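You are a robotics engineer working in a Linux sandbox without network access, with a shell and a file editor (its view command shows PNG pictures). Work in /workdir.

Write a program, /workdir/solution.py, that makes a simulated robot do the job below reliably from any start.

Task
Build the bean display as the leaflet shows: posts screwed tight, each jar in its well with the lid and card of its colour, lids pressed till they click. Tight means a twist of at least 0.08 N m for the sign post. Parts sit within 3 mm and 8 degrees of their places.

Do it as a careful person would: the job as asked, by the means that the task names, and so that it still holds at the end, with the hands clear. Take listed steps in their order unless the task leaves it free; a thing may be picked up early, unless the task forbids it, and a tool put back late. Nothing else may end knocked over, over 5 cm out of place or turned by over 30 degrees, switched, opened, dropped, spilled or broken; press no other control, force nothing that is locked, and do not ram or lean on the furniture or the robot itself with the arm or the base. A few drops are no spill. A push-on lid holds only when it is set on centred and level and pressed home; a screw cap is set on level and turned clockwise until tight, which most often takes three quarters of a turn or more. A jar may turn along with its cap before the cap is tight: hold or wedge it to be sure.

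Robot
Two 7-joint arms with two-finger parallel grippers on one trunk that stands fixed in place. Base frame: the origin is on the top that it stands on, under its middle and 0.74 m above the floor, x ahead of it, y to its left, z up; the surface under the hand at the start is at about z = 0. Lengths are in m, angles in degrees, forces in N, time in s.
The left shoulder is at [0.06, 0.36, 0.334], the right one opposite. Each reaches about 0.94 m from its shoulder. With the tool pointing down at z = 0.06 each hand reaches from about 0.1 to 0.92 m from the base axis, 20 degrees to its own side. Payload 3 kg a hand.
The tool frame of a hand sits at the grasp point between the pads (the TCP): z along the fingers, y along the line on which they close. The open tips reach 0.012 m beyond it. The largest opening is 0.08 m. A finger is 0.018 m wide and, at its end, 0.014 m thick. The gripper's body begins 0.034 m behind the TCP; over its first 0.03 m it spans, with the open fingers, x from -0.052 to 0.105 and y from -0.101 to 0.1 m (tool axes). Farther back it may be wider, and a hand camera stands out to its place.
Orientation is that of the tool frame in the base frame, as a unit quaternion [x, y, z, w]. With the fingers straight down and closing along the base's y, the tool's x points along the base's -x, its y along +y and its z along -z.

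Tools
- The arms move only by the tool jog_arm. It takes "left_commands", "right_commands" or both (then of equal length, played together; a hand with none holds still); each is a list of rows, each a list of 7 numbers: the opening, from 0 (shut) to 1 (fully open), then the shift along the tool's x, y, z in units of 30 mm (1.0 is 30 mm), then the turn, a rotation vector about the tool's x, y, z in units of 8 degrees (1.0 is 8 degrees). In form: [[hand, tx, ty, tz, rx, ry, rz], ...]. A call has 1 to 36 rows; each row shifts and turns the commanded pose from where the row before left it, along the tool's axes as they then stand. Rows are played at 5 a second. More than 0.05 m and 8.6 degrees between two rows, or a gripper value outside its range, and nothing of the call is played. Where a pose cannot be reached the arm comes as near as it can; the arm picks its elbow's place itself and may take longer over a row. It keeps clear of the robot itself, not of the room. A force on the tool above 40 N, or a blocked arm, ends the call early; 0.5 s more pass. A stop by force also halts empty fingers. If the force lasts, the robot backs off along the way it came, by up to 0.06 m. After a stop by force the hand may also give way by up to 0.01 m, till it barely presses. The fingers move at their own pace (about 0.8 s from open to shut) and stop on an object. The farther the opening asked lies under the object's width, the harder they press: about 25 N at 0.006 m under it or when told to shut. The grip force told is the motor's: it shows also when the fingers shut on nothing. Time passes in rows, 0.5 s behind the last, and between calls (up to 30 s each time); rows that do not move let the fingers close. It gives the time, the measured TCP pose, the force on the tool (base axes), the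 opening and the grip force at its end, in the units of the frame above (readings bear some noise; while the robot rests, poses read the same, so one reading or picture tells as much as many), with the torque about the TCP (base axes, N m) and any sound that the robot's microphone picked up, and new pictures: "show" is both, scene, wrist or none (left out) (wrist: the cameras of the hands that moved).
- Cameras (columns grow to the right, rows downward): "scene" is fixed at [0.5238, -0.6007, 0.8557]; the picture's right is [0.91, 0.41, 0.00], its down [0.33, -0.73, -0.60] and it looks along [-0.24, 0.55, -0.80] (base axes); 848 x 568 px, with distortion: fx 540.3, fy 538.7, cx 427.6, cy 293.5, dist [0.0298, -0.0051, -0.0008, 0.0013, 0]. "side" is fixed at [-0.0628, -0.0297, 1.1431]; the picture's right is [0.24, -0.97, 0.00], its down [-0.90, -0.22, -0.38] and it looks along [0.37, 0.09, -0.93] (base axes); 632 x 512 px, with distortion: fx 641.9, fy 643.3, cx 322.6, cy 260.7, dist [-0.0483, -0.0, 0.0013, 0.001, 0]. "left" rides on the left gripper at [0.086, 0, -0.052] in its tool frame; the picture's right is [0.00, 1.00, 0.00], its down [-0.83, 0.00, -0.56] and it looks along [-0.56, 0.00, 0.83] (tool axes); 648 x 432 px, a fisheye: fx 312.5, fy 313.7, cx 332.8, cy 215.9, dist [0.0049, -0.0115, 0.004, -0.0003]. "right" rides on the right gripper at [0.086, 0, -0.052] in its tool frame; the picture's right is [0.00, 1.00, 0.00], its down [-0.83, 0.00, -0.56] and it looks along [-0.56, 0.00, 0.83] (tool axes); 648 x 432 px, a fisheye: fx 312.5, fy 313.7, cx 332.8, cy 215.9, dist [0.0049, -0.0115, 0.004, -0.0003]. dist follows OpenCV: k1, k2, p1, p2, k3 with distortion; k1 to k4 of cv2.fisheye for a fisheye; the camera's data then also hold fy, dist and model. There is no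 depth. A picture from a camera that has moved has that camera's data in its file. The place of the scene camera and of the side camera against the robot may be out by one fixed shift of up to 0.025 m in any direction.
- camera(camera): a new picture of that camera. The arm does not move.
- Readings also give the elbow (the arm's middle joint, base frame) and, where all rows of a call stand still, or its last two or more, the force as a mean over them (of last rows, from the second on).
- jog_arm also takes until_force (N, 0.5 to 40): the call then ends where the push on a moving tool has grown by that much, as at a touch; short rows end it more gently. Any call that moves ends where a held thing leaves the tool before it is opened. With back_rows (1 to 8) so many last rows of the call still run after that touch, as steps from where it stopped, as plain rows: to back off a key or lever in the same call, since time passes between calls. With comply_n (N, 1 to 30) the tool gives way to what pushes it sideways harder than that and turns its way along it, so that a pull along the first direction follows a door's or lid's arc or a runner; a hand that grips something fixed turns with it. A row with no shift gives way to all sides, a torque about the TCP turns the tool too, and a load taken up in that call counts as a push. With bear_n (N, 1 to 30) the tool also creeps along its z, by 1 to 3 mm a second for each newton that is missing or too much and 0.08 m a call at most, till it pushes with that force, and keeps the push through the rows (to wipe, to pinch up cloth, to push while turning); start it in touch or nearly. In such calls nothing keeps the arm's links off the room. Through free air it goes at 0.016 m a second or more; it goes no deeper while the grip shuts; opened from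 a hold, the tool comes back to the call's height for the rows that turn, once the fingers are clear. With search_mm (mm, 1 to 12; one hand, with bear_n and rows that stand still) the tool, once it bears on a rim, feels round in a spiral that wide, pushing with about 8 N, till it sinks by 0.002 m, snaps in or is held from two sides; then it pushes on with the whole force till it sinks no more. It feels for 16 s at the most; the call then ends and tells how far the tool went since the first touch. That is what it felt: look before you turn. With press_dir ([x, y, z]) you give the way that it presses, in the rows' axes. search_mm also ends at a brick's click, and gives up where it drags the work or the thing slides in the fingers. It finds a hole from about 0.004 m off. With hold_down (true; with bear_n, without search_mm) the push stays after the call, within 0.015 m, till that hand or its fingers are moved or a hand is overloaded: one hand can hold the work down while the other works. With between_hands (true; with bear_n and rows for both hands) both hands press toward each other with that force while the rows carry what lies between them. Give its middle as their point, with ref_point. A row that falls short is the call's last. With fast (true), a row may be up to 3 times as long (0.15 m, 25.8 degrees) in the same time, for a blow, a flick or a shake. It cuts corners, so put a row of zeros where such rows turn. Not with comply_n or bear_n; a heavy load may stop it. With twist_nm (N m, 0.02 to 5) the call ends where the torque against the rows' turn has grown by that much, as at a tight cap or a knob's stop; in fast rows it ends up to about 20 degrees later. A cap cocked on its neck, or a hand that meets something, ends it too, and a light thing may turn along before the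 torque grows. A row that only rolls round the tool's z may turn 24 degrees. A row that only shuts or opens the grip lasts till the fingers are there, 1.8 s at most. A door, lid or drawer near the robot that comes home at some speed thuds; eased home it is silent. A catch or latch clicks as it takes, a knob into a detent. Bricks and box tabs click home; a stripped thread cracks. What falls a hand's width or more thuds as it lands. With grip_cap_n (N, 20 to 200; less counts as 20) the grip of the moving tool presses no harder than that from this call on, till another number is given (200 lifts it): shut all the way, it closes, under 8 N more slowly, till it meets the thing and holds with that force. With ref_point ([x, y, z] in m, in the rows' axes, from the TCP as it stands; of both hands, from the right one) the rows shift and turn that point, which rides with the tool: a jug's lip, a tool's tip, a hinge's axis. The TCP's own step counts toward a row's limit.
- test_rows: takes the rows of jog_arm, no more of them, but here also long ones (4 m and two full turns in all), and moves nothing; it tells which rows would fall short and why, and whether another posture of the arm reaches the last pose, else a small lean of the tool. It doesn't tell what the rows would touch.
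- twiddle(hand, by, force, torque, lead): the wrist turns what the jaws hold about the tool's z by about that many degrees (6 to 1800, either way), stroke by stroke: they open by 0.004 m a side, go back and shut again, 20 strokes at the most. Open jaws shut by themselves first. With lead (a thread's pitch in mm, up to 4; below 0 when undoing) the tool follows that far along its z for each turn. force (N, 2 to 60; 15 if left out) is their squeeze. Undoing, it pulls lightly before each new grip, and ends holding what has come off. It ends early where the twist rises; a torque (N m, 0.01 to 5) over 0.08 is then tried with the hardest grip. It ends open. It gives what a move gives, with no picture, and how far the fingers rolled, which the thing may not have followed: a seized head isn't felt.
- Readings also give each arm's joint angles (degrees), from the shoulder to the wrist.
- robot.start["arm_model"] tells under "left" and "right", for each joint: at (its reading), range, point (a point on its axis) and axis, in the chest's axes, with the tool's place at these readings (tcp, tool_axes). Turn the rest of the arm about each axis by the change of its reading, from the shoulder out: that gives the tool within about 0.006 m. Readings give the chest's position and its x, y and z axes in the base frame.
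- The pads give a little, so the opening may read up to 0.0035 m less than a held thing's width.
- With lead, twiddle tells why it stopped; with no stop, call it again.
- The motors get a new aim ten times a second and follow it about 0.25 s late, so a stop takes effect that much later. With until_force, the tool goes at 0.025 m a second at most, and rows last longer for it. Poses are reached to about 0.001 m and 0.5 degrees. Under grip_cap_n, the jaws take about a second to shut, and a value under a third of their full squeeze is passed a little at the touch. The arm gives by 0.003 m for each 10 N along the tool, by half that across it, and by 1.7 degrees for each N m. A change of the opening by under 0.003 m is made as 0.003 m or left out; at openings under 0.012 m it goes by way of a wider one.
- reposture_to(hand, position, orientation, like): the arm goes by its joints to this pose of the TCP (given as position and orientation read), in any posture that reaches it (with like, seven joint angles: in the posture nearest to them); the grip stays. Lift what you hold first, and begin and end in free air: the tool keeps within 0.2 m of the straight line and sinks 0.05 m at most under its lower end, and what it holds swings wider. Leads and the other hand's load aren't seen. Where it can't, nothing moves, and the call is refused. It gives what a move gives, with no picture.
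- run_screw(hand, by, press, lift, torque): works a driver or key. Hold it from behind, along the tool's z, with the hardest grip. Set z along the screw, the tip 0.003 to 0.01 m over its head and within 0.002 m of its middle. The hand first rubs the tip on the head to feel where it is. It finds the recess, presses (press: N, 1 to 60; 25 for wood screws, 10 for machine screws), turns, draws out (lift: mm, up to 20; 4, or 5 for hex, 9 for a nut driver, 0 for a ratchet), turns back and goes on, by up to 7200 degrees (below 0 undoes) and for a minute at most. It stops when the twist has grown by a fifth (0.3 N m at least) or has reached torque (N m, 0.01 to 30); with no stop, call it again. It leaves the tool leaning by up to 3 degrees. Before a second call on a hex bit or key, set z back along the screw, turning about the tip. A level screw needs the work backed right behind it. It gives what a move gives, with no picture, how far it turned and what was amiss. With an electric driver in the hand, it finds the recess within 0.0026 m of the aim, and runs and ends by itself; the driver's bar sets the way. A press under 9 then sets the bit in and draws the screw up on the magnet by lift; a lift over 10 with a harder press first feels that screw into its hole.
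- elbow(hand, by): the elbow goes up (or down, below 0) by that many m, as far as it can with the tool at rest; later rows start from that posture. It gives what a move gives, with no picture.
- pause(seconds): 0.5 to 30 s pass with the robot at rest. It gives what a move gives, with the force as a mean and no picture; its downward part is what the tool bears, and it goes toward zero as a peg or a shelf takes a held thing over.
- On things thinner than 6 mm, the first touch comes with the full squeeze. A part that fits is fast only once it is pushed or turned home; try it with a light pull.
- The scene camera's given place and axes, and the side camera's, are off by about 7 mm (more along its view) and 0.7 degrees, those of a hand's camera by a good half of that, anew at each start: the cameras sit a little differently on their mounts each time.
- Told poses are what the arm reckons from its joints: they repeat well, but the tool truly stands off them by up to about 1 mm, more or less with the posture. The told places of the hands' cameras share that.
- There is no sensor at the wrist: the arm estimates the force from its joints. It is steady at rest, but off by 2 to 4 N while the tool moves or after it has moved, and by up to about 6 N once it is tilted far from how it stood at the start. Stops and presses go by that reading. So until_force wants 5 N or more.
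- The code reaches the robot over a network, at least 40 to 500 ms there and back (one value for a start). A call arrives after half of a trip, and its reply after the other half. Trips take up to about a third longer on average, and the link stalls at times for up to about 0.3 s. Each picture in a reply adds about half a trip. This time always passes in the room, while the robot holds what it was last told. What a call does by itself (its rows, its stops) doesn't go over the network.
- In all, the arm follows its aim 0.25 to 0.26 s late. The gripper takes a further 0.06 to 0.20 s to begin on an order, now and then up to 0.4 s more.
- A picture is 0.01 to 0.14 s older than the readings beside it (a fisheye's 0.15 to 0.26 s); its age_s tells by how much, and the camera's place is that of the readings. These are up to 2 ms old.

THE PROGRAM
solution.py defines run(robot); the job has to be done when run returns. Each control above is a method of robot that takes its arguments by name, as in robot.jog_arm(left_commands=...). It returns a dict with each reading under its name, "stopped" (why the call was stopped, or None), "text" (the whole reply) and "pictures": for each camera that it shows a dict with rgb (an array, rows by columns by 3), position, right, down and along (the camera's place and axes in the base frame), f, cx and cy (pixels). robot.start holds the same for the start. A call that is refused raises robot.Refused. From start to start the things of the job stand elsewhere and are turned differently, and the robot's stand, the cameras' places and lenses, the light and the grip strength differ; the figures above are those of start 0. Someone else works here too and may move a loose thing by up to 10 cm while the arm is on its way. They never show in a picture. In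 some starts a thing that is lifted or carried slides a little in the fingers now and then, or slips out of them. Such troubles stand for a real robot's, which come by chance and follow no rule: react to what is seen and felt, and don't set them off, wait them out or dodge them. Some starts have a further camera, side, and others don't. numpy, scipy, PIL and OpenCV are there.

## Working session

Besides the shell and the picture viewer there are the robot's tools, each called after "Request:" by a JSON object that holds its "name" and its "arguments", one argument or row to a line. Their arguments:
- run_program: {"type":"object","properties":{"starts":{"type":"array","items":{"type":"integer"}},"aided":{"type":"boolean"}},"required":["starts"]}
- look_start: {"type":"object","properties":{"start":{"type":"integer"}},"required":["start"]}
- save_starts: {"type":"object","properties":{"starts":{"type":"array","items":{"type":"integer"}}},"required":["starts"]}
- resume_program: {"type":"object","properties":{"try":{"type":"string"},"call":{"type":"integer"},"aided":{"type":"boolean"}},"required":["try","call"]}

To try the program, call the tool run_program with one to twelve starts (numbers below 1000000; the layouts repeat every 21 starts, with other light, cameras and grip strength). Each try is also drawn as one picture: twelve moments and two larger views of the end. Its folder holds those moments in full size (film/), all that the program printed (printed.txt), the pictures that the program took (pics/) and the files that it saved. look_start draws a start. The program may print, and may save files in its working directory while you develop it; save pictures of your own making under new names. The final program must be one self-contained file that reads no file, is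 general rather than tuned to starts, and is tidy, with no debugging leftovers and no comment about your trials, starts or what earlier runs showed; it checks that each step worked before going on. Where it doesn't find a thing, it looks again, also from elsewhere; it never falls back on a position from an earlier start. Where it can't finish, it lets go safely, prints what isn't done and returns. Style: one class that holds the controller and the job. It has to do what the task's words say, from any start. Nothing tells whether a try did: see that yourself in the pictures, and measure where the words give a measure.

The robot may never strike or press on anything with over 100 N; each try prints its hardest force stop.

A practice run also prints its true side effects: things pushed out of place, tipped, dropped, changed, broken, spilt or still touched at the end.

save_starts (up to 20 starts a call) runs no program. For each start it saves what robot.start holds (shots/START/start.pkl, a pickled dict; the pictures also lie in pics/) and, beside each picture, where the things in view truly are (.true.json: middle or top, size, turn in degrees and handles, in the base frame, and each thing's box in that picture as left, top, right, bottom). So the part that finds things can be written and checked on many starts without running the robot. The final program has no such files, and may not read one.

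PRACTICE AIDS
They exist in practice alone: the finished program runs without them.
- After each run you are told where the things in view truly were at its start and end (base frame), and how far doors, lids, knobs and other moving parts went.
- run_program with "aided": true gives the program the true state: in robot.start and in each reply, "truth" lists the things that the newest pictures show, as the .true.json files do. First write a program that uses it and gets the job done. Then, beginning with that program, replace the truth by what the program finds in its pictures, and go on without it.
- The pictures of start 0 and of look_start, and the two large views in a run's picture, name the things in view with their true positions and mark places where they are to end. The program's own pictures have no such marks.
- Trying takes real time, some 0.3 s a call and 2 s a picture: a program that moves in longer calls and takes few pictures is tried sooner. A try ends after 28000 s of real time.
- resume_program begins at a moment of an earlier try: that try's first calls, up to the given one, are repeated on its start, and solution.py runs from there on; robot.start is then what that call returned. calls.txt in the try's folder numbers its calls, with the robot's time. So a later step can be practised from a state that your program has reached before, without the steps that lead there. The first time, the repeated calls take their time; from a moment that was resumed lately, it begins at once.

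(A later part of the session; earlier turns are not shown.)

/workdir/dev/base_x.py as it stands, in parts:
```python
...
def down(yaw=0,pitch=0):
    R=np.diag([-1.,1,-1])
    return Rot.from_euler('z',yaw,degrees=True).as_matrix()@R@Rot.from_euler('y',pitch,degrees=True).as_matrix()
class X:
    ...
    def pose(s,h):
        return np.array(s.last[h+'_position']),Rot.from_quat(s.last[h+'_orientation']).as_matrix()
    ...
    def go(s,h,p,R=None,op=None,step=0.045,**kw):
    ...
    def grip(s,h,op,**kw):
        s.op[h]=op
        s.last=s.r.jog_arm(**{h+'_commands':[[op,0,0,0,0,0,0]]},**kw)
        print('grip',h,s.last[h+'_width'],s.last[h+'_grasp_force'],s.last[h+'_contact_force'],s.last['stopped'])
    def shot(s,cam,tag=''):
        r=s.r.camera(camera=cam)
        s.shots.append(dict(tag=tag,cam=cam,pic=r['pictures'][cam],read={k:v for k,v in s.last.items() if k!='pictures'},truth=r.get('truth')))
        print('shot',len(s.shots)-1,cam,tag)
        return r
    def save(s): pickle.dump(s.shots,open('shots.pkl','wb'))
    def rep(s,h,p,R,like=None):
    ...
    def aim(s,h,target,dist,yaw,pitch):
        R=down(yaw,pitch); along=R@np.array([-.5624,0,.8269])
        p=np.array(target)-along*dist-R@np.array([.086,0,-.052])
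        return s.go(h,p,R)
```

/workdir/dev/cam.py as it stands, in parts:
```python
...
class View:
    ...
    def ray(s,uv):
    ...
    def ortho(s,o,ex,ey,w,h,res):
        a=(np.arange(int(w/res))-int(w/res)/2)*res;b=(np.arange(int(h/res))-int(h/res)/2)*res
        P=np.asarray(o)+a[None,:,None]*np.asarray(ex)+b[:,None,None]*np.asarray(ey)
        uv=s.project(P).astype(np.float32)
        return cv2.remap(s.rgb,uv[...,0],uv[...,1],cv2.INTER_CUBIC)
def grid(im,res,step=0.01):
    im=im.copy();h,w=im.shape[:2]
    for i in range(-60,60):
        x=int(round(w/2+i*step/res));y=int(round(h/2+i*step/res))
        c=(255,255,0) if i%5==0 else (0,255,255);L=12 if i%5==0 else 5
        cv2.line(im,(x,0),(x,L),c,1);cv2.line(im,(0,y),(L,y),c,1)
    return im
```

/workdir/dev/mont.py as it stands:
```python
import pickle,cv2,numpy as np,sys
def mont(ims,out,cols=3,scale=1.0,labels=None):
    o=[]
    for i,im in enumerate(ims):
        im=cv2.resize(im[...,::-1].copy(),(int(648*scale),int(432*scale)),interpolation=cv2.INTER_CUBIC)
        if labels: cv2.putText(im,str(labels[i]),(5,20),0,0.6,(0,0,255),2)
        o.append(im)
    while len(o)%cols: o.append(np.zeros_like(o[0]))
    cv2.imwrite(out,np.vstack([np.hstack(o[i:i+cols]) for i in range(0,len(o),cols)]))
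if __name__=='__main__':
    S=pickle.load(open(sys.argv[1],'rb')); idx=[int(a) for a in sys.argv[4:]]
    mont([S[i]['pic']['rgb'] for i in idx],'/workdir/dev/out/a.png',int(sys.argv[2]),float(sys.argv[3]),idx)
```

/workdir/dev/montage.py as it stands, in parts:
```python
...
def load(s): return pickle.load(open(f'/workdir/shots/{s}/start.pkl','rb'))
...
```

```bash
cd /workdir; cat dev/base_x.py > solution.py; cat >> solution.py <<'E'
import sys
def run(robot):
    sys.stdout=open('log.txt','w')
    x=X(robot);h='right'
    def show(tag):
        p,R=x.pose(h);c=x.last['pictures'].get(h)
        s=''
        if c is not None:
            Rc=np.array([c['right'],c['down'],c['along']]).T
            s=f"cam {np.round(c['position']*1000,1)} {np.round(Rot.from_matrix(down(0).T@Rc).as_euler('YXZ',degrees=True),2)}"
        print(tag,x.last['clock'],np.round(p*1000,1),x.last[h+'_orientation'],x.last[h+'_contact_force'],s)
    x.go('left',[0.42,0.45,0.35],down(0))
    for tgt in([0.35,-0.1,0.2],[0.3,0,0.15]):
        x.go(h,tgt,down(0),show='wrist');show('moved')
        for i in range(3):
            x.last=robot.pause(seconds=0.5);show('pause')
        for i in range(3):
            x.last=robot.jog_arm(right_commands=[[1,0,0,0,0,0,0]],show='wrist');show('still')
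        for i in range(4):
            x.last=robot.jog_arm(right_commands=[[1,0,0.01,0,0,0,0]],show='wrist');show('y+.3')
        for i in range(3):
            x.last=robot.jog_arm(right_commands=[[1,0.033,0,0,0,0,0]]+[[1,0,0,0,0,0,0]]*2,show='wrist');show('x-1')
        for i in range(3):
            x.go(h,tgt,down(0),show='wrist');show('again')
    sys.stdout.flush()
E
```

```text
(no output)
```

Request:
{"name": "run_program", "arguments": {
  "starts": [0]
}}

```text
start 0: the program ran to its end; ended at 39 s after 35 calls; force stops 0; side effects: none; picture: runs/005_start0/film.png
truly, at the start (base frame, m): house blend jar middle [0.485, 0.402, 0.031], turned -29.0 degrees; house blend card middle [0.324, -0.301, 0.028], turned -81.0 degrees; highland coffee jar middle [0.268, 0.289, 0.031], turned -107.0 degrees; highland coffee card middle [0.312, -0.222, 0.028], turned -81.0 degrees; filter coffee jar middle [0.125, 0.231, 0.031], turned 135.0 degrees; filter coffee card middle [0.379, -0.293, 0.028], turned -81.0 degrees; valley coffee jar middle [0.26, 0.372, 0.031], turned 139.0 degrees; valley coffee card middle [0.367, -0.214, 0.028], turned -81.0 degrees; brass finial middle [0.446, -0.16, 0.013], turned 174.0 degrees; brass finial middle [0.038, 0.186, 0.013], turned 157.0 degrees; header sign middle [0.368, 0.029, 0.023], turned -93.0 degrees; jar lid middle [0.185, -0.341, 0.008], turned 98.0 degrees; jar lid middle [0.552, 0.317, 0.008], turned 25.0 degrees; jar lid middle [0.505, -0.338, 0.008], turned -21.0 degrees; jar lid middle [0.448, -0.092, 0.008], turned -93.0 degrees; sign post middle [0.381, 0.325, 0.09], turned -82.0 degrees
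truly, at the end (base frame, m): house blend jar middle [0.485, 0.402, 0.031], turned -29.0 degrees; house blend card middle [0.324, -0.301, 0.028], turned -81.0 degrees; highland coffee jar middle [0.268, 0.289, 0.031], turned -107.0 degrees; highland coffee card middle [0.312, -0.222, 0.028], turned -81.0 degrees; filter coffee jar middle [0.125, 0.231, 0.031], turned 135.0 degrees; filter coffee card middle [0.379, -0.293, 0.028], turned -81.0 degrees; valley coffee jar middle [0.26, 0.372, 0.031], turned 139.0 degrees; valley coffee card middle [0.367, -0.214, 0.028], turned -81.0 degrees; brass finial middle [0.446, -0.16, 0.013], turned 174.0 degrees; brass finial middle [0.038, 0.186, 0.013], turned 157.0 degrees; header sign middle [0.368, 0.029, 0.023], turned -93.0 degrees; jar lid middle [0.185, -0.341, 0.008], turned 98.0 degrees; jar lid middle [0.552, 0.317, 0.008], turned 25.0 degrees; jar lid middle [0.505, -0.338, 0.008], turned -21.0 degrees; jar lid middle [0.448, -0.092, 0.008], turned -93.0 degrees; sign post middle [0.381, 0.325, 0.09], turned -82.0 degrees
```

```bash
cd /workdir; grep -v ^go runs/005_start0/log.txt
```

```text
moved 4.2 [ 350.3 -100.3  199.5] [0.0, 1.0, 0.0, 0.0] [-0.6, -0.7, 1.4] cam [262.8 -99.5 251.4] [-3.432e+01 -2.000e-02  9.006e+01]
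pause 5.4 [ 350.2 -100.3  199.3] [0.0, 1.0, 0.001, 0.001] [-0.8, -0.4, 1.1] 
pause 6.5 [ 350.2 -100.3  199.3] [0.0, 1.0, 0.001, 0.001] [-0.8, -0.5, 1.1] 
pause 7.7 [ 350.2 -100.3  199.3] [0.0, 1.0, 0.001, 0.001] [-0.7, -0.3, 1.2] 
still 8.5 [ 350.2 -100.3  199.3] [0.0, 1.0, 0.001, 0.001] [-0.6, -0.5, 1.0] cam [262.7 -99.5 251.2] [-3.436e+01 -5.000e-02  9.008e+01]
still 9.5 [ 350.2 -100.3  199.3] [0.0, 1.0, 0.001, 0.001] [-0.8, -0.2, 1.1] cam [262.7 -99.5 251.2] [-3.436e+01 -5.000e-02  9.008e+01]
still 10.4 [ 350.2 -100.3  199.3] [0.0, 1.0, 0.001, 0.001] [-0.8, -0.4, 1.1] cam [262.7 -99.5 251.2] [-3.437e+01 -5.000e-02  9.008e+01]
y+.3 11.3 [ 350.2 -100.3  199.3] [0.0, 1.0, 0.001, 0.001] [-0.8, -0.4, 0.9] cam [262.7 -99.5 251.2] [-3.436e+01 -5.000e-02  9.008e+01]
y+.3 12.2 [349.9 -99.4 199.3] [0.0, 1.0, 0.001, 0.001] [-0.8, -0.8, 0.9] cam [262.8 -98.5 251.3] [-3.435e+01 -5.000e-02  9.010e+01]
y+.3 13.2 [350.6 -98.9 199.1] [0.0, 1.0, 0.001, 0.001] [-1.5, -0.9, 0.7] cam [263.6 -98.2 251.3] [-3.436e+01 -3.000e-02  9.009e+01]
y+.3 14.1 [350.6 -98.9 199.2] [0.0, 1.0, 0.001, 0.001] [-1.5, -0.9, 0.9] cam [263.6 -98.2 251.3] [-3.437e+01 -4.000e-02  9.009e+01]
x-1 15.5 [349.4 -98.4 199.2] [0.0, 1.0, 0.001, 0.001] [-1.0, -0.9, 0.4] cam [262.  -97.6 251.3] [-3.437e+01 -5.000e-02  9.009e+01]
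x-1 16.8 [348.4 -98.8 199.1] [0.0, 1.0, 0.001, 0.001] [-0.9, -0.3, 0.5] cam [261.1 -98.  251.4] [-3.436e+01 -7.000e-02  9.009e+01]
x-1 18.1 [347.8 -98.9 199.8] [0.0, 1.0, 0.001, 0.001] [-0.6, -0.4, 1.1] cam [260.5 -97.8 251.7] [-3.434e+01 -6.000e-02  9.007e+01]
again 19.1 [ 349.4 -100.1  199.7] [0.0, 1.0, 0.001, 0.001] [-1.0, 0.4, 0.9] cam [262.4 -99.4 251.6] [-3.435e+01 -7.000e-02  9.010e+01]
again 20.0 [350.  -99.7 200.2] [0.0, 1.0, 0.001, 0.001] [-0.8, -0.1, 0.6] cam [262.9 -99.  252.3] [-3.436e+01 -5.000e-02  9.009e+01]
again 20.9 [349.9 -99.7 200. ] [0.0, 1.0, -0.002, -0.004] [-1.1, 0.3, 0.7] cam [263.2 -98.7 252.8] [-33.87   0.12  89.96]
moved 22.4 [ 3.000e+02 -1.000e-01  1.498e+02] [0.001, 1.0, -0.001, 0.0] [-1.5, -1.3, 1.9] cam [212.9   1.1 201.9] [-34.32   0.12  90.  ]
pause 23.6 [ 3.003e+02 -3.000e-01  1.500e+02] [0.001, 1.0, 0.0, 0.0] [-1.6, -1.2, 1.9] 
pause 24.8 [ 3.003e+02 -3.000e-01  1.499e+02] [0.001, 1.0, 0.0, 0.0] [-1.4, -1.3, 1.9] 
pause 25.9 [ 3.003e+02 -3.000e-01  1.499e+02] [0.001, 1.0, 0.0, 0.0] [-1.6, -1.2, 1.8] 
still 26.7 [ 3.003e+02 -3.000e-01  1.499e+02] [0.001, 1.0, 0.0, 0.0] [-1.5, -1.2, 1.8] cam [213.3   0.8 202.1] [-3.432e+01  6.000e-02  9.007e+01]
still 27.7 [ 3.003e+02 -3.000e-01  1.499e+02] [0.001, 1.0, 0.0, 0.0] [-1.6, -1.4, 2.0] cam [213.3   0.8 202.1] [-3.432e+01  6.000e-02  9.007e+01]
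still 28.6 [ 3.003e+02 -3.000e-01  1.499e+02] [0.001, 1.0, 0.0, 0.0] [-1.6, -1.3, 1.9] cam [213.3   0.8 202.1] [-3.432e+01  6.000e-02  9.008e+01]
y+.3 29.5 [ 3.003e+02 -3.000e-01  1.499e+02] [0.001, 1.0, 0.0, 0.0] [-1.6, -1.2, 1.9] cam [213.3   0.8 202.1] [-3.432e+01  6.000e-02  9.008e+01]
y+.3 30.5 [ 3.003e+02 -3.000e-01  1.499e+02] [0.001, 1.0, 0.0, 0.0] [-1.6, -1.2, 2.0] cam [213.3   0.8 202.1] [-3.432e+01  6.000e-02  9.008e+01]
y+.3 31.4 [299.8   0.8 150. ] [0.001, 1.0, 0.0, 0.001] [-1.5, -1.5, 1.8] cam [212.7   1.7 202.1] [-3.433e+01  4.000e-02  9.007e+01]
y+.3 32.3 [301.1   1.2 149.9] [0.001, 1.0, 0.0, 0.0] [-2.2, -1.7, 2.4] cam [213.9   2.  201.7] [-3.432e+01  6.000e-02  9.008e+01]
x-1 33.6 [299.8   0.5 149.9] [0.001, 1.0, 0.0, 0.0] [-1.9, -1.1, 2.2] cam [212.9   1.6 201.8] [-3.434e+01  6.000e-02  9.007e+01]
x-1 35.0 [298.4   1.  149.9] [0.001, 1.0, 0.0, 0.0] [-1.8, -1.4, 1.9] cam [211.6   2.2 201.7] [-3.431e+01  7.000e-02  9.009e+01]
x-1 36.3 [297.6   0.7 149.9] [0.001, 1.0, 0.0, 0.0] [-2.2, -1.2, 2.1] cam [210.5   2.  201.7] [-3.431e+01  4.000e-02  9.007e+01]
again 37.2 [300.1   0.7 149.8] [0.001, 1.0, 0.0, 0.0] [-3.1, -0.8, 1.4] cam [212.9   1.9 201.9] [-3.432e+01  5.000e-02  9.008e+01]
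again 38.1 [300.4  -0.6 149.5] [0.001, 1.0, 0.0, 0.0] [-3.6, -0.5, 1.7] cam [213.1   0.8 201.5] [-3.432e+01  6.000e-02  9.008e+01]
again 39.1 [2.988e+02 2.000e-01 1.507e+02] [-0.004, 1.0, 0.0, 0.001] [-2.2, -0.8, 1.1] cam [211.8   0.6 202.6] [-34.33  -0.22  89.66]
```

```bash
cd /workdir
python3 - <<'E'
import sys;sys.path.insert(0,'dev')
from cam import *
np.set_printoptions(precision=1,suppress=True,linewidth=200)
for s in range(0,8):
    d=pickle.load(open(f'shots/{s}/start.pkl','rb'));o=[]
    for h in('left','right'):
        p=np.array(d[h+'_position']);R=Rot.from_quat(d[h+'_orientation']).as_matrix();v=View(d['pictures'][h])
        o+=[R.T@(v.pos-p)*1000,Rot.from_matrix(R.T@v.R).as_euler('YXZ',degrees=True)]
    print(s,*o,d['pictures']['left']['cx'],d['pictures']['left']['dist'])
S=pickle.load(open('runs/004_start13/shots.pkl','rb'))
for s in S[:18]:
    h=s['cam'];d=s['read'];p=np.array(d[h+'_position']);R=Rot.from_quat(d[h+'_orientation']).as_matrix();v=View(s['pic'])
    print(h,R.T@(v.pos-p)*1000,Rot.from_matrix(R.T@v.R).as_euler('YXZ',degrees=True))
E
```

```text
0 [ 85.7  -0.4 -51.4] [-34.3  -0.1  90. ] [ 87.    0.9 -52.2] [-34.3  -0.1  90.1] 332.8 [ 0. -0.  0. -0.]
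1 [ 85.8  -0.4 -51.6] [-34.1  -0.1  90. ] [ 87.2   0.7 -52. ] [-34.2  -0.   90. ] 332.8 [ 0. -0.  0. -0.]
2 [ 85.5  -0.7 -51.8] [-34.1  -0.   90. ] [ 87.1   0.7 -52. ] [-34.2  -0.1  90. ] 332.8 [ 0. -0.  0. -0.]
3 [ 85.8  -0.3 -51.7] [-34.1   0.1  90.1] [ 87.3   1.3 -51.8] [-34.2   0.2  90.1] 332.8 [ 0. -0.  0. -0.]
4 [ 85.8  -0.8 -51.2] [-34.3  -0.1  90. ] [ 87.4   0.5 -52.1] [-34.2  -0.1  90. ] 332.8 [ 0. -0.  0. -0.]
5 [ 85.5  -0.2 -51.3] [-34.1  -0.1  90. ] [ 87.2   1.2 -51.9] [-34.1  -0.1  90. ] 332.8 [ 0. -0.  0. -0.]
6 [ 85.6  -0.7 -51.5] [-34.2   0.1  90. ] [ 87.2   0.8 -52. ] [-34.2   0.1  90.1] 332.8 [ 0. -0.  0. -0.]
7 [ 86.   -0.4 -51.6] [-34.2  -0.   90. ] [ 87.2   0.8 -52. ] [-34.2   0.   90. ] 332.8 [ 0. -0.  0. -0.]
right [ 86.8  -0.2 -52. ] [-34.1  -0.2  90.1]
right [ 87.4   0.9 -52. ] [-34.2  -0.1  90.1]
right [ 86.9   0.8 -52.2] [-33.9  -0.   90. ]
right [ 87.    0.7 -51.8] [-34.   -0.   90.1]
right [ 86.8   0.6 -52.1] [-34.    0.1  89.9]
right [ 86.8   0.9 -51.9] [-34.2  -0.   90.2]
right [ 86.8   1.1 -51.9] [-34.2  -0.   90.2]
right [ 87.2   0.9 -51.7] [-34.3  -0.2  89.8]
right [ 86.7   0.5 -51.7] [-34.1  -0.1  90.2]
left [ 85.8  -0.5 -51.4] [-34.1  -0.   90. ]
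left [ 85.8  -0.3 -51.5] [-34.2  -0.1  90. ]
left [ 85.7  -0.5 -51.6] [-34.1  -0.1  90.1]
left [ 85.8  -0.3 -51.6] [-34.2  -0.1  90.2]
left [ 85.6  -0.4 -51.9] [-34.2  -0.1  90.2]
left [ 85.6  -0.7 -51.5] [-34.1   0.1  90.2]
left [ 85.6  -0.9 -51.7] [-34.1  -0.   89.8]
left [ 85.6  -0.5 -51.7] [-34.2  -0.1  90.1]
left [ 85.   -0.5 -51.9] [-34.  -0.  90.]
```

```bash
cd /workdir
cat dev/base_x.py > solution.py; cat >> solution.py <<'E'
import sys
def run(robot):
    sys.stdout=open('log.txt','w')
    x=X(robot)
    def view(h,o,P,sg_,tag,dist=0.13):
        x.aim(o,P,dist,-90*sg_,-56); robot.pause(seconds=.5); x.shot(o,tag)
        x.aim(o,P,dist,-90*sg_,-85); robot.pause(seconds=.5); x.shot(o,tag)
        x.aim(o,P,dist+.12,-90*sg_,-56)
    def pick(h,p,yaw,op,up):
        x.go(h,[p[0],p[1],up],down(yaw),op); x.go(h,[p[0],p[1],p[2]+.05],down(yaw)); robot.pause(seconds=.5); x.shot(h,'pre')
        x.go(h,p,down(yaw),step=.02); x.grip(h,0); x.go(h,[p[0],p[1],up],down(yaw),step=.02); robot.pause(seconds=.5); x.shot(h,'held')
    def put(h,p,yaw,op,up):
        x.go(h,[p[0],p[1],up],down(yaw)); x.go(h,[p[0],p[1],p[2]+.02],down(yaw));x.go(h,np.array(p)+[0,0,.001],down(yaw),step=.005,until_force=8); x.grip(h,op); x.go(h,[p[0],p[1],up],down(yaw),step=.02)
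    x.rep('right',[0.4,-0.3,0.35],down(0),like=[10,-35,0,148,0,66,10])
    x.rep('right',[0.4,-0.3,0.35],down(0),like=[-26.3,-39.7,31.4,147.7,21.1,68.8,-9.0])
    x.rep('right',[0.4,-0.3,0.35],down(0),like=[10,-35,0,148,0,66,10])
    # left shows jar, post
    p=[0.485,0.402,0.045]; pick('left',p,0,1,.3); x.go('left',[0.38,0.12,0.33],down(0)); view('left','right',[0.38,0.12,0.315],-1,'jar'); put('left',p,0,1,.3)
    p=[0.389,0.266,0.156]; pick('left',p,0,.4,.3); x.go('left',[0.38,0.12,0.45],down(0)); view('left','right',[0.38,0.12,0.31],-1,'post')
    x.aim('right',[0.38,0.12,0.40],.16,90,-56); robot.pause(seconds=.5); x.shot('right','post')
    x.go('right',[0.4,-0.3,0.35],down(0))
    put('left',p,0,.4,.3); x.go('left',[0.4,0.3,0.35],down(0),1)
    for p,yaw,op,tag,dz in(([0.448,-0.092,0.014],0,1,'lid',.01),([0.446,-0.16,0.016],0,.5,'finial',.005),([0.379,-0.293,0.048],99,.3,'card',.02)):
        pick('right',p,yaw,op,.25); x.go('right',[0.38,-0.12,0.33],down(90)); view('right','left',[0.38,-0.12,0.33-dz],1,tag,.11); put('right',p,yaw,op,.2)
    x.save();sys.stdout.flush()
E
```

```text
(no output)
```

Request:
{"name": "run_program", "arguments": {
  "starts": [0]
}}

```text
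start 0: the program ran to its end; ended at 167 s after 118 calls; force stops 2, the hardest at 64 N; side effects: none; picture: runs/006_start0/film.png
truly, at the start (base frame, m): house blend jar middle [0.485, 0.402, 0.031], turned -29.0 degrees; house blend card middle [0.324, -0.301, 0.028], turned -81.0 degrees; highland coffee jar middle [0.268, 0.289, 0.031], turned -107.0 degrees; highland coffee card middle [0.312, -0.222, 0.028], turned -81.0 degrees; filter coffee jar middle [0.125, 0.231, 0.031], turned 135.0 degrees; filter coffee card middle [0.379, -0.293, 0.028], turned -81.0 degrees; valley coffee jar middle [0.26, 0.372, 0.031], turned 139.0 degrees; valley coffee card middle [0.367, -0.214, 0.028], turned -81.0 degrees; brass finial middle [0.446, -0.16, 0.013], turned 174.0 degrees; brass finial middle [0.038, 0.186, 0.013], turned 157.0 degrees; header sign middle [0.368, 0.029, 0.023], turned -93.0 degrees; jar lid middle [0.185, -0.341, 0.008], turned 98.0 degrees; jar lid middle [0.552, 0.317, 0.008], turned 25.0 degrees; jar lid middle [0.505, -0.338, 0.008], turned -21.0 degrees; jar lid middle [0.448, -0.092, 0.008], turned -93.0 degrees; sign post middle [0.381, 0.325, 0.09], turned -82.0 degrees
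truly, at the end (base frame, m): house blend jar middle [0.484, 0.402, 0.031], turned -29.0 degrees; house blend card middle [0.324, -0.301, 0.028], turned -81.0 degrees; highland coffee jar middle [0.268, 0.289, 0.031], turned -107.0 degrees; highland coffee card middle [0.312, -0.222, 0.028], turned -81.0 degrees; filter coffee jar middle [0.125, 0.231, 0.031], turned 135.0 degrees; filter coffee card middle [0.38, -0.292, 0.028], turned -81.0 degrees; valley coffee jar middle [0.26, 0.372, 0.031], turned 139.0 degrees; valley coffee card middle [0.367, -0.214, 0.028], turned -81.0 degrees; brass finial middle [0.446, -0.16, 0.013], turned 173.0 degrees; brass finial middle [0.038, 0.186, 0.013], turned 157.0 degrees; header sign middle [0.368, 0.029, 0.023], turned -93.0 degrees; jar lid middle [0.185, -0.341, 0.008], turned 98.0 degrees; jar lid middle [0.552, 0.317, 0.008], turned 25.0 degrees; jar lid middle [0.505, -0.338, 0.008], turned -21.0 degrees; jar lid middle [0.455, -0.012, 0.008], turned -102.0 degrees; sign post middle [0.38, 0.325, 0.09], turned -82.0 degrees
```

```bash
cd /workdir; grep -E "^(rep|ref|grip|shot)" runs/006_start0/log.txt | paste -sd' ' | cut -c1-3000; grep ^go runs/006_start0/log.txt | grep -v None | cut -c1-250; python3 dev/mont.py runs/006_start0/shots.pkl 3 1.0 0 1 2 3 5 6 7 8 9
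```

```text
rep right [ 0.4  -0.3   0.35] err [ 0.  -0.7 -0.2] [-0.23  0.    0.23] J [9.4, -37.6, 0.5, 151.1, 0.2, 66.5, 9.5] t 2.3 None rep right [ 0.4  -0.3   0.35] err [ 0.7  0.2 -0.1] [ 0.   -0.34 -0.23] J [-22.8, -43.1, 28.7, 150.5, 20.5, 69.9, -8.1] t 4.0 None rep right [ 0.4  -0.3   0.35] err [-0.1  0.1 -0.3] [-0.11 -0.34 -0.23] J [9.2, -37.9, 0.8, 151.4, 0.4, 66.1, 9.8] t 5.8 None shot 0 left pre grip left 0.0507 25.4 [0.7, 1.7, -0.1] None shot 1 left held shot 2 right jar shot 3 right jar grip left 0.0796 0.0 [-0.6, -0.5, 0.1] None shot 4 left pre grip left 0.0079 25.0 [1.2, -0.5, 0.9] None shot 5 left held shot 6 right post shot 7 right post shot 8 right post grip left 0.0318 0.0 [-0.5, -2.0, 0.1] None shot 9 right pre grip right 0.0 19.7 [-0.9, -2.1, 0.9] None shot 10 right held shot 11 left lid shot 12 left lid grip right 0.0796 0.2 [-2.0, -1.3, 1.3] None shot 13 right pre grip right 0.0193 24.8 [-0.6, -0.9, 1.8] None shot 14 right held shot 15 left finial shot 16 left finial grip right 0.0404 0.1 [-2.3, -1.1, 1.6] None shot 17 right pre grip right 0.0034 24.8 [-1.9, -3.2, 1.6] None shot 18 right held shot 19 left card shot 20 left card grip right 0.0244 0.0 [-2.7, -0.4, 1.6] None
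go right [0.38   0.0812 0.3567] err [  6.8 -38.2   5.4] [ 1.12  4.19 -5.3 ] F [-0.3, -0.1, 3.2] J [95.6, -25.6, -44.0, 145.6, 68.8, 16.9, -96.5] t 23.9 stopped in row 13 (right hand): the force on the tool passed its limit at 60 N (the readings are f
go right [ 0.448 -0.092  0.014] err [ 0.9 -0.3 12.2] [ 0.46  0.   -0.34] F [-1.3, -2.7, 2.7] J [19.3, 26.0, 11.8, 140.0, -18.8, 14.9, 48.4] t 79.5 stopped in row 3 (right hand): the force on the tool passed its limit at 64 N (the readings are from af
```

View /workdir/dev/out/a.png

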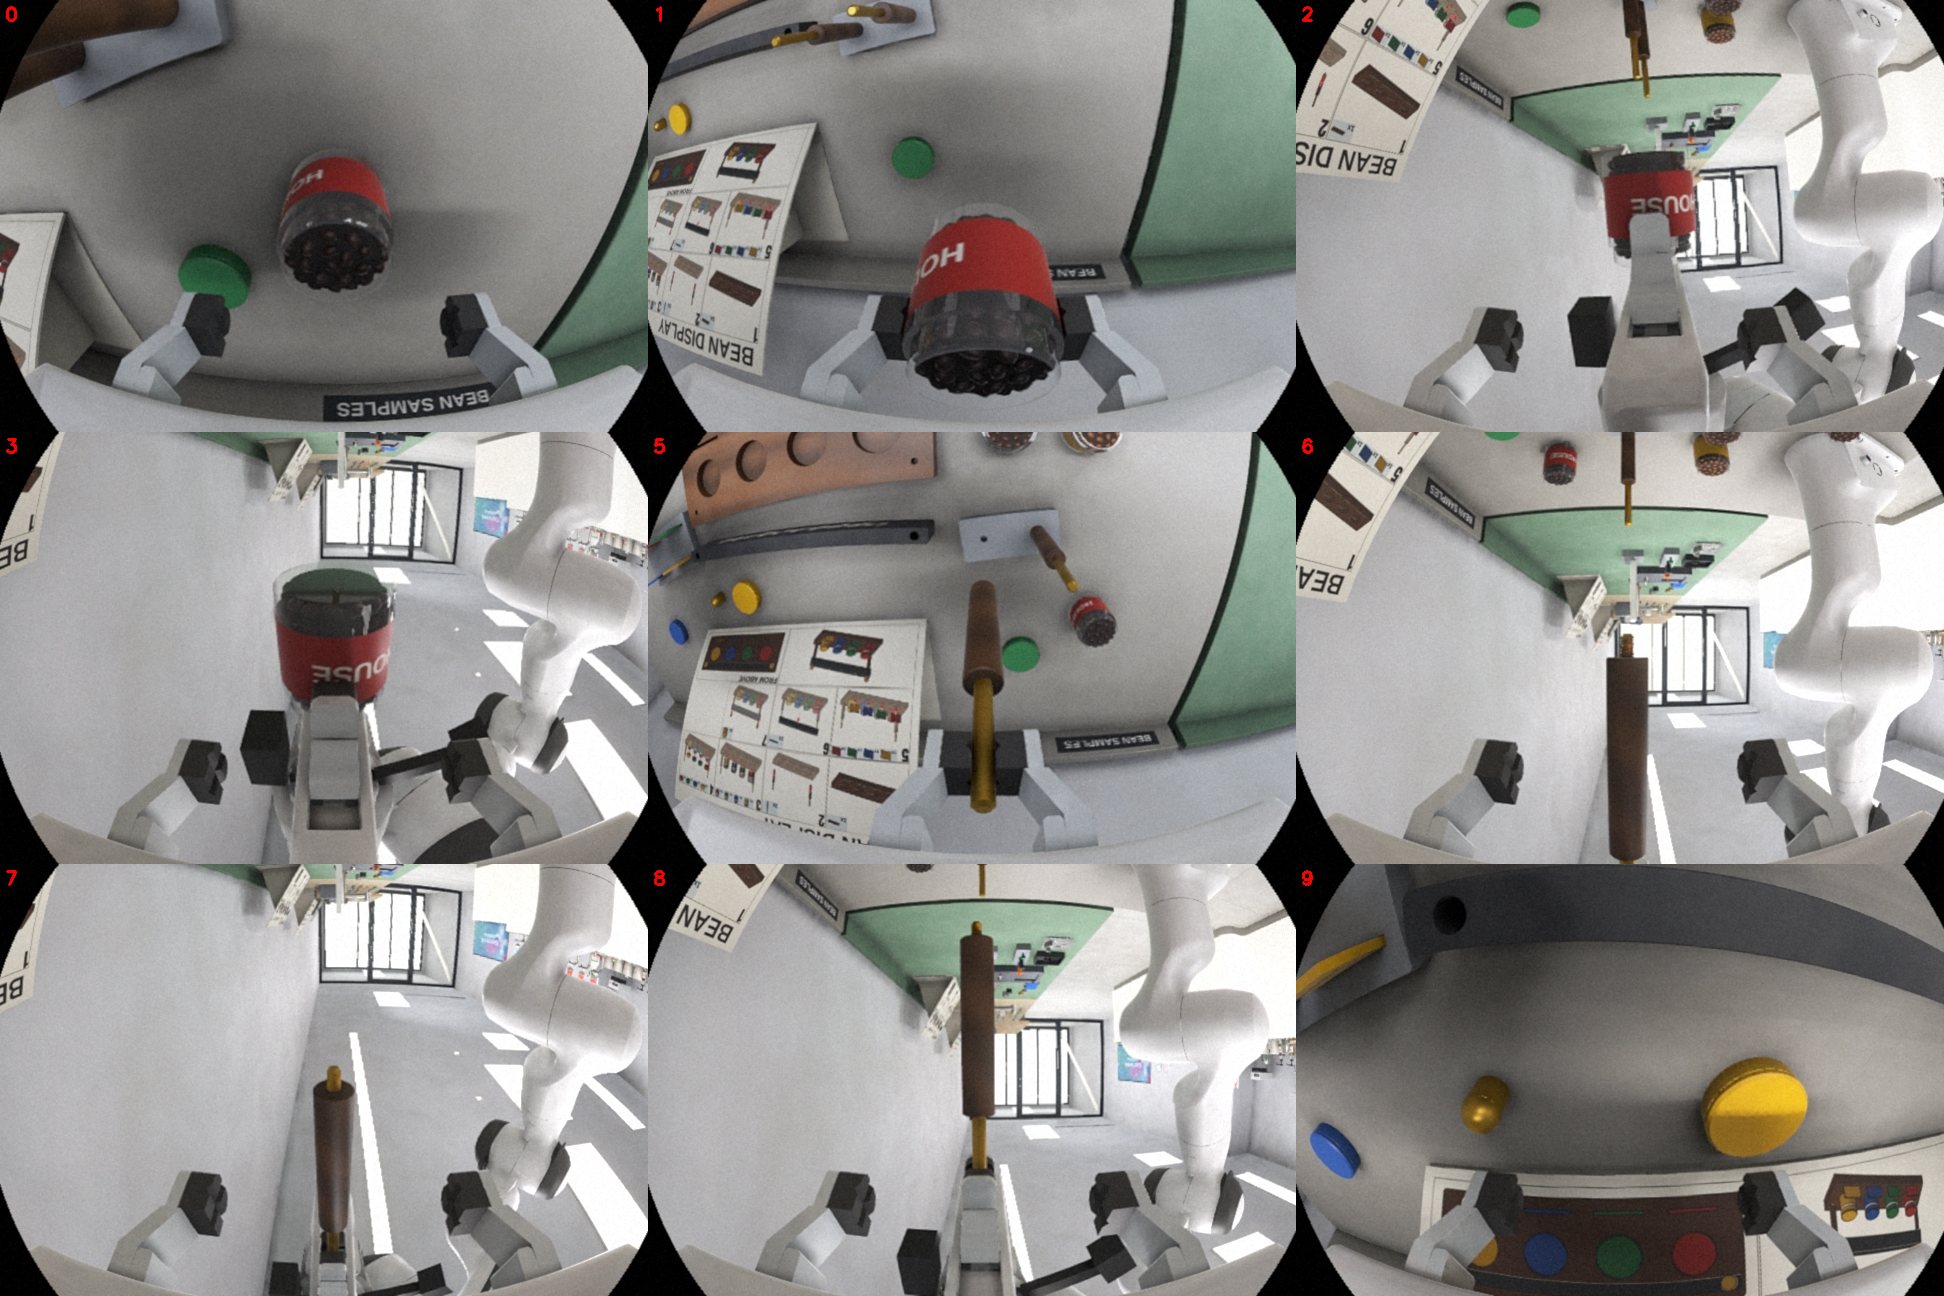

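```bash
cd /workdir
python3 - <<'E'
import sys;sys.path.insert(0,'dev')
from cam import *
S=pickle.load(open('runs/006_start0/shots.pkl','rb'))
def side(i,o,zc,w,h,res,step=0.01):
    r=S[i]['read'];p=np.array(r[o+'_position']);R=Rot.from_quat(r[o+'_orientation']).as_matrix()
    v=View(S[i]['pic']);print(i,'cam in tool',(R.T@(v.pos-p)*1000).round(1),r[o+'_position'])
    ax=0 if abs((R.T@(v.pos-p))[0])<.05 else 1
    im=np.ascontiguousarray(v.ortho(p+R[:,2]*zc,R[:,ax],R[:,2],w,h,res));H,W=im.shape[:2]
    im=(255*(im/255.)**.7).astype(np.uint8)
    for k in range(-20,20):
        y=int(H/2+k*step/res);cv2.line(im,(0,y),(12,y),(255,0,0));cv2.putText(im,str(round((zc+k*step)*1000)),(14,y+4),0,0.4,(255,0,0),1)
        x=int(W/2+k*step/res);cv2.line(im,(x,0),(x,12),(255,0,0))
    return im
a=side(8,'left',.07,.06,.2,.0002)
b=np.vstack([side(2,'left',.01,.09,.1,.0002),side(6,'left',.13,.09,.1,.0002)])
c=np.vstack([side(15,'right',.0,.06,.05,.0001),side(16,'right',.0,.06,.05,.0001)])
d=np.vstack([side(19,'right',.01,.1,.1,.0002),side(20,'right',.01,.1,.1,.0002)])
n=min(len(x) for x in(a,b,c,d))
cv2.imwrite('dev/out/a.png',np.hstack([x[:n] for x in(a,b,c,d)])[...,::-1])
E
python3 - <<'E'
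import sys;sys.path.insert(0,'/workdir/dev')
from mont import *
S=pickle.load(open('/workdir/runs/006_start0/shots.pkl','rb'));idx=[4,13,14,17,18,10]
mont([S[i]['pic']['rgb'] for i in idx],'/workdir/dev/out/b.png',3,1.0,idx)
E
```

```text
8 cam in tool [   4.7 -164.4   84.1] [0.3836, 0.1258, 0.4592]
2 cam in tool [   5.9 -178.5   22.8] [0.3824, 0.1301, 0.3271]
6 cam in tool [   1.8 -129.7  140.8] [0.3809, 0.1188, 0.4499]
15 cam in tool [-121.2    0.2    9.6] [0.3808, -0.1254, 0.3294]
16 cam in tool [-89.9   1.3  55.9] [0.3798, -0.1202, 0.3285]
19 cam in tool [-119.4   -0.8   21.6] [0.3812, -0.1253, 0.3264]
20 cam in tool [-90.8   3.6  72.8] [0.3806, -0.1192, 0.3294]
```

View /workdir/dev/out/a.png

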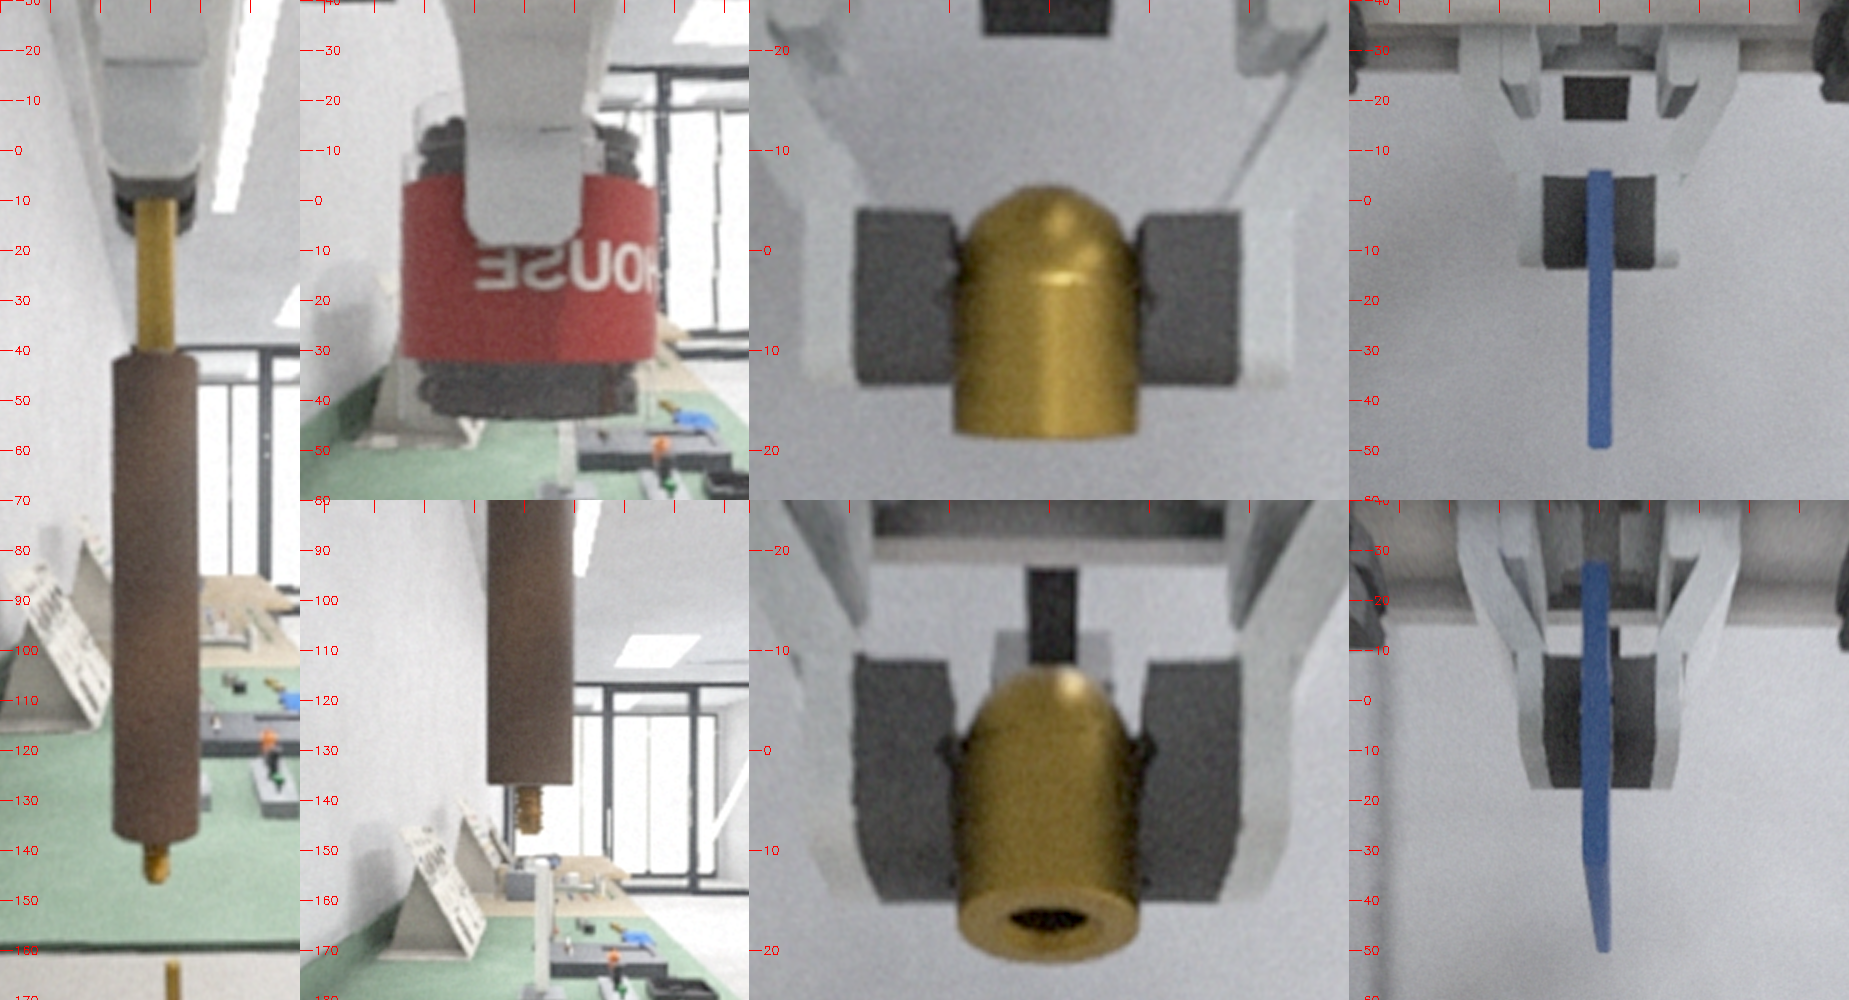

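View /workdir/dev/out/b.png

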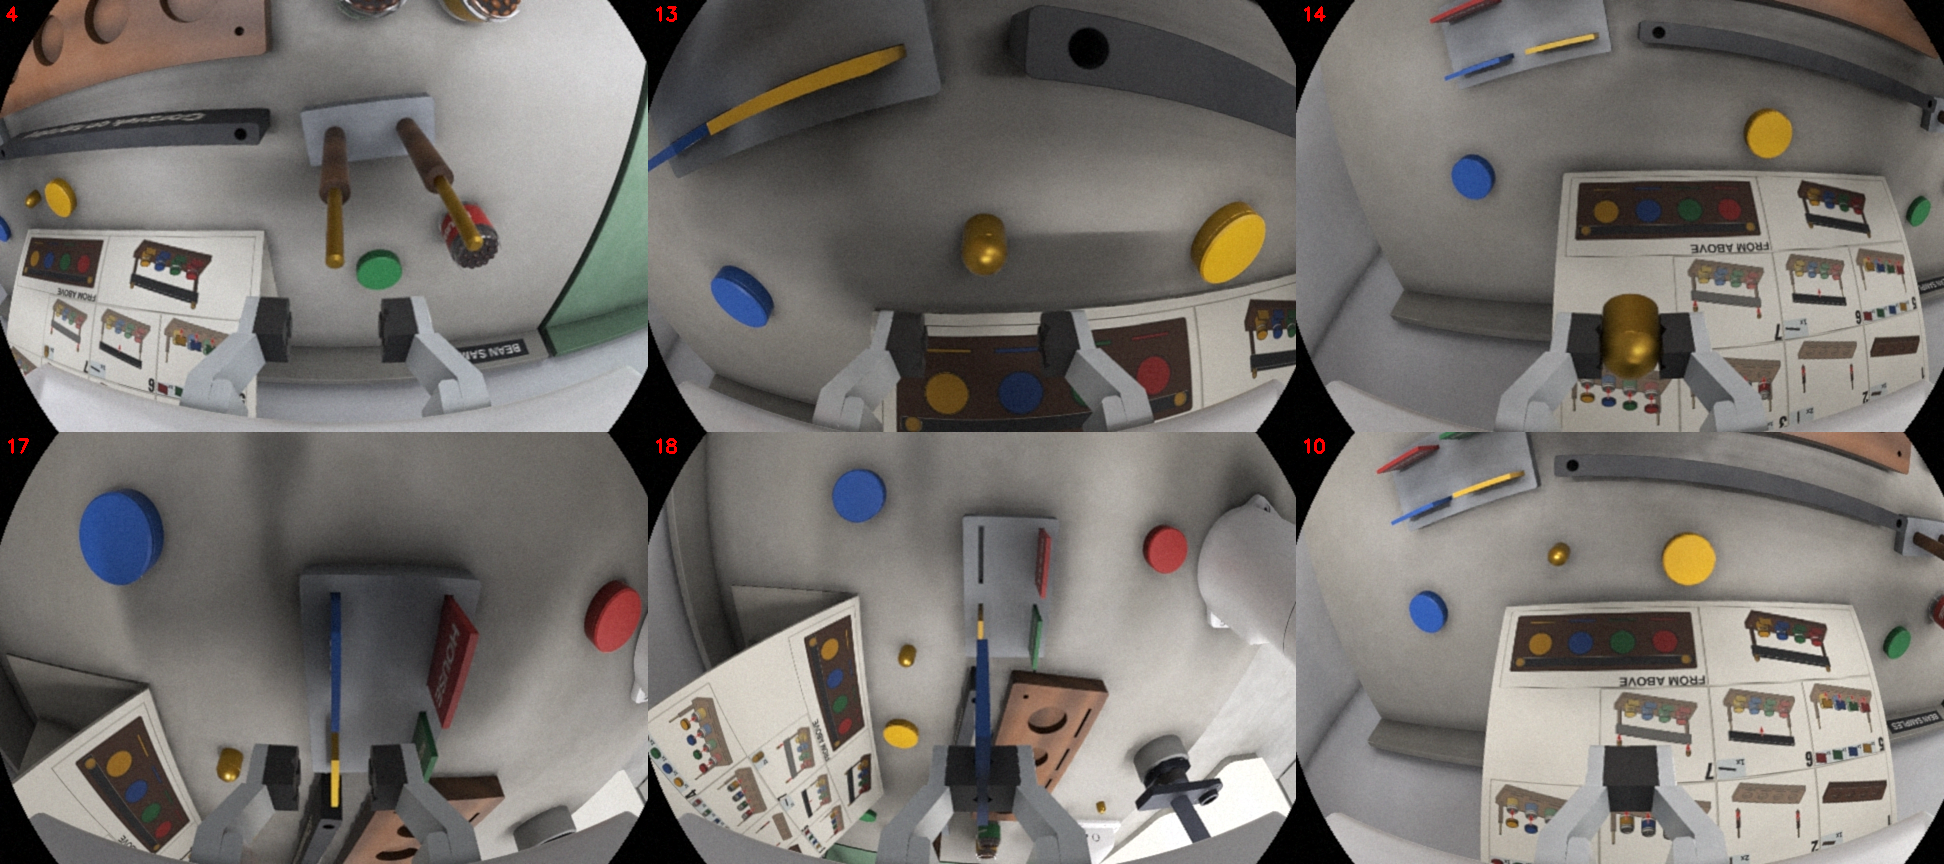

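```bash
cd /workdir
python3 - <<'E'
import sys;sys.path.insert(0,'dev')
from cam import *
ims=[]
for s,c in((7,'scene'),(10,'scene'),(4,'scene'),(0,'side')):
    d=pickle.load(open(f'shots/{s}/start.pkl','rb'));v=View(d['pictures'][c])
    im=np.ascontiguousarray(v.ortho([0,0,.25],[1,0,0],[0,0,-1],.4,.6,.0008) if s in(7,10) else v.ortho([0,0,.11],[1,0,0],[0,-1,0],.4,.6,.0008))
    ims.append(grid(im,.0008))
cv2.imwrite('dev/out/a.png',np.hstack(ims)[...,::-1])
S=pickle.load(open('runs/003_start0/shots.pkl','rb'))
def tri(obs):
    A=np.zeros((3,3));b=np.zeros(3)
    for p,uv in obs:
        v=View(p);d=v.ray(np.array(uv,float));M=np.eye(3)-np.outer(d,d);A+=M;b+=M@v.pos
    return np.linalg.solve(A,b).round(4)
d=pickle.load(open('shots/0/start.pkl','rb'))['pictures']
k=1/1.4
print('BL',tri([(S[10]['pic'],(723*k,344*k)),(S[12]['pic'],((1233-907)*k,336*k)),(S[2]['pic'],(666*k,461*k))]))
print('BR',tri([(S[10]['pic'],(177*k,351*k)),(S[9]['pic'],((1174-907)*k,(1598-1208)*k)),(S[2]['pic'],(186*k,446*k))]))
print('TL',tri([(d['right'],(541,321)),(d['side'],(296,47)),(S[4]['pic'],((1664-907)*848/907,(801-604)*568/604))]))
print('TR',tri([(d['right'],(57,311)),(d['scene'],(676,407))]))
print('disc y',tri([(S[10]['pic'],(198*k,401*k)),(S[9]['pic'],((1258-907)*k,(1703-1208)*k)),(S[7]['pic'],((1494-907)*k,(1128-604)*k))]))
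print('disc g',tri([(S[10]['pic'],(307*k,407*k)),(S[9]['pic'],((1450-907)*k,(1703-1208)*k)),(S[6]['pic'],(398*k,(1098-604)*k))]))
print('disc r',tri([(S[10]['pic'],(371*k,410*k)),(S[2]['pic'],(356*k,520*k)),(S[6]['pic'],(447*k,(1100-604)*k))]))
E
```

```text
BL [0.4968 0.1936 0.0079]
BR [ 0.507  -0.2258  0.0042]
TL [0.6632 0.1986 0.2551]
TR [ 0.6721 -0.2334  0.2617]
disc y [ 0.5292 -0.1802  0.045 ]
disc g [ 0.5263 -0.0968  0.0461]
disc r [ 0.5254 -0.0551  0.0461]
```

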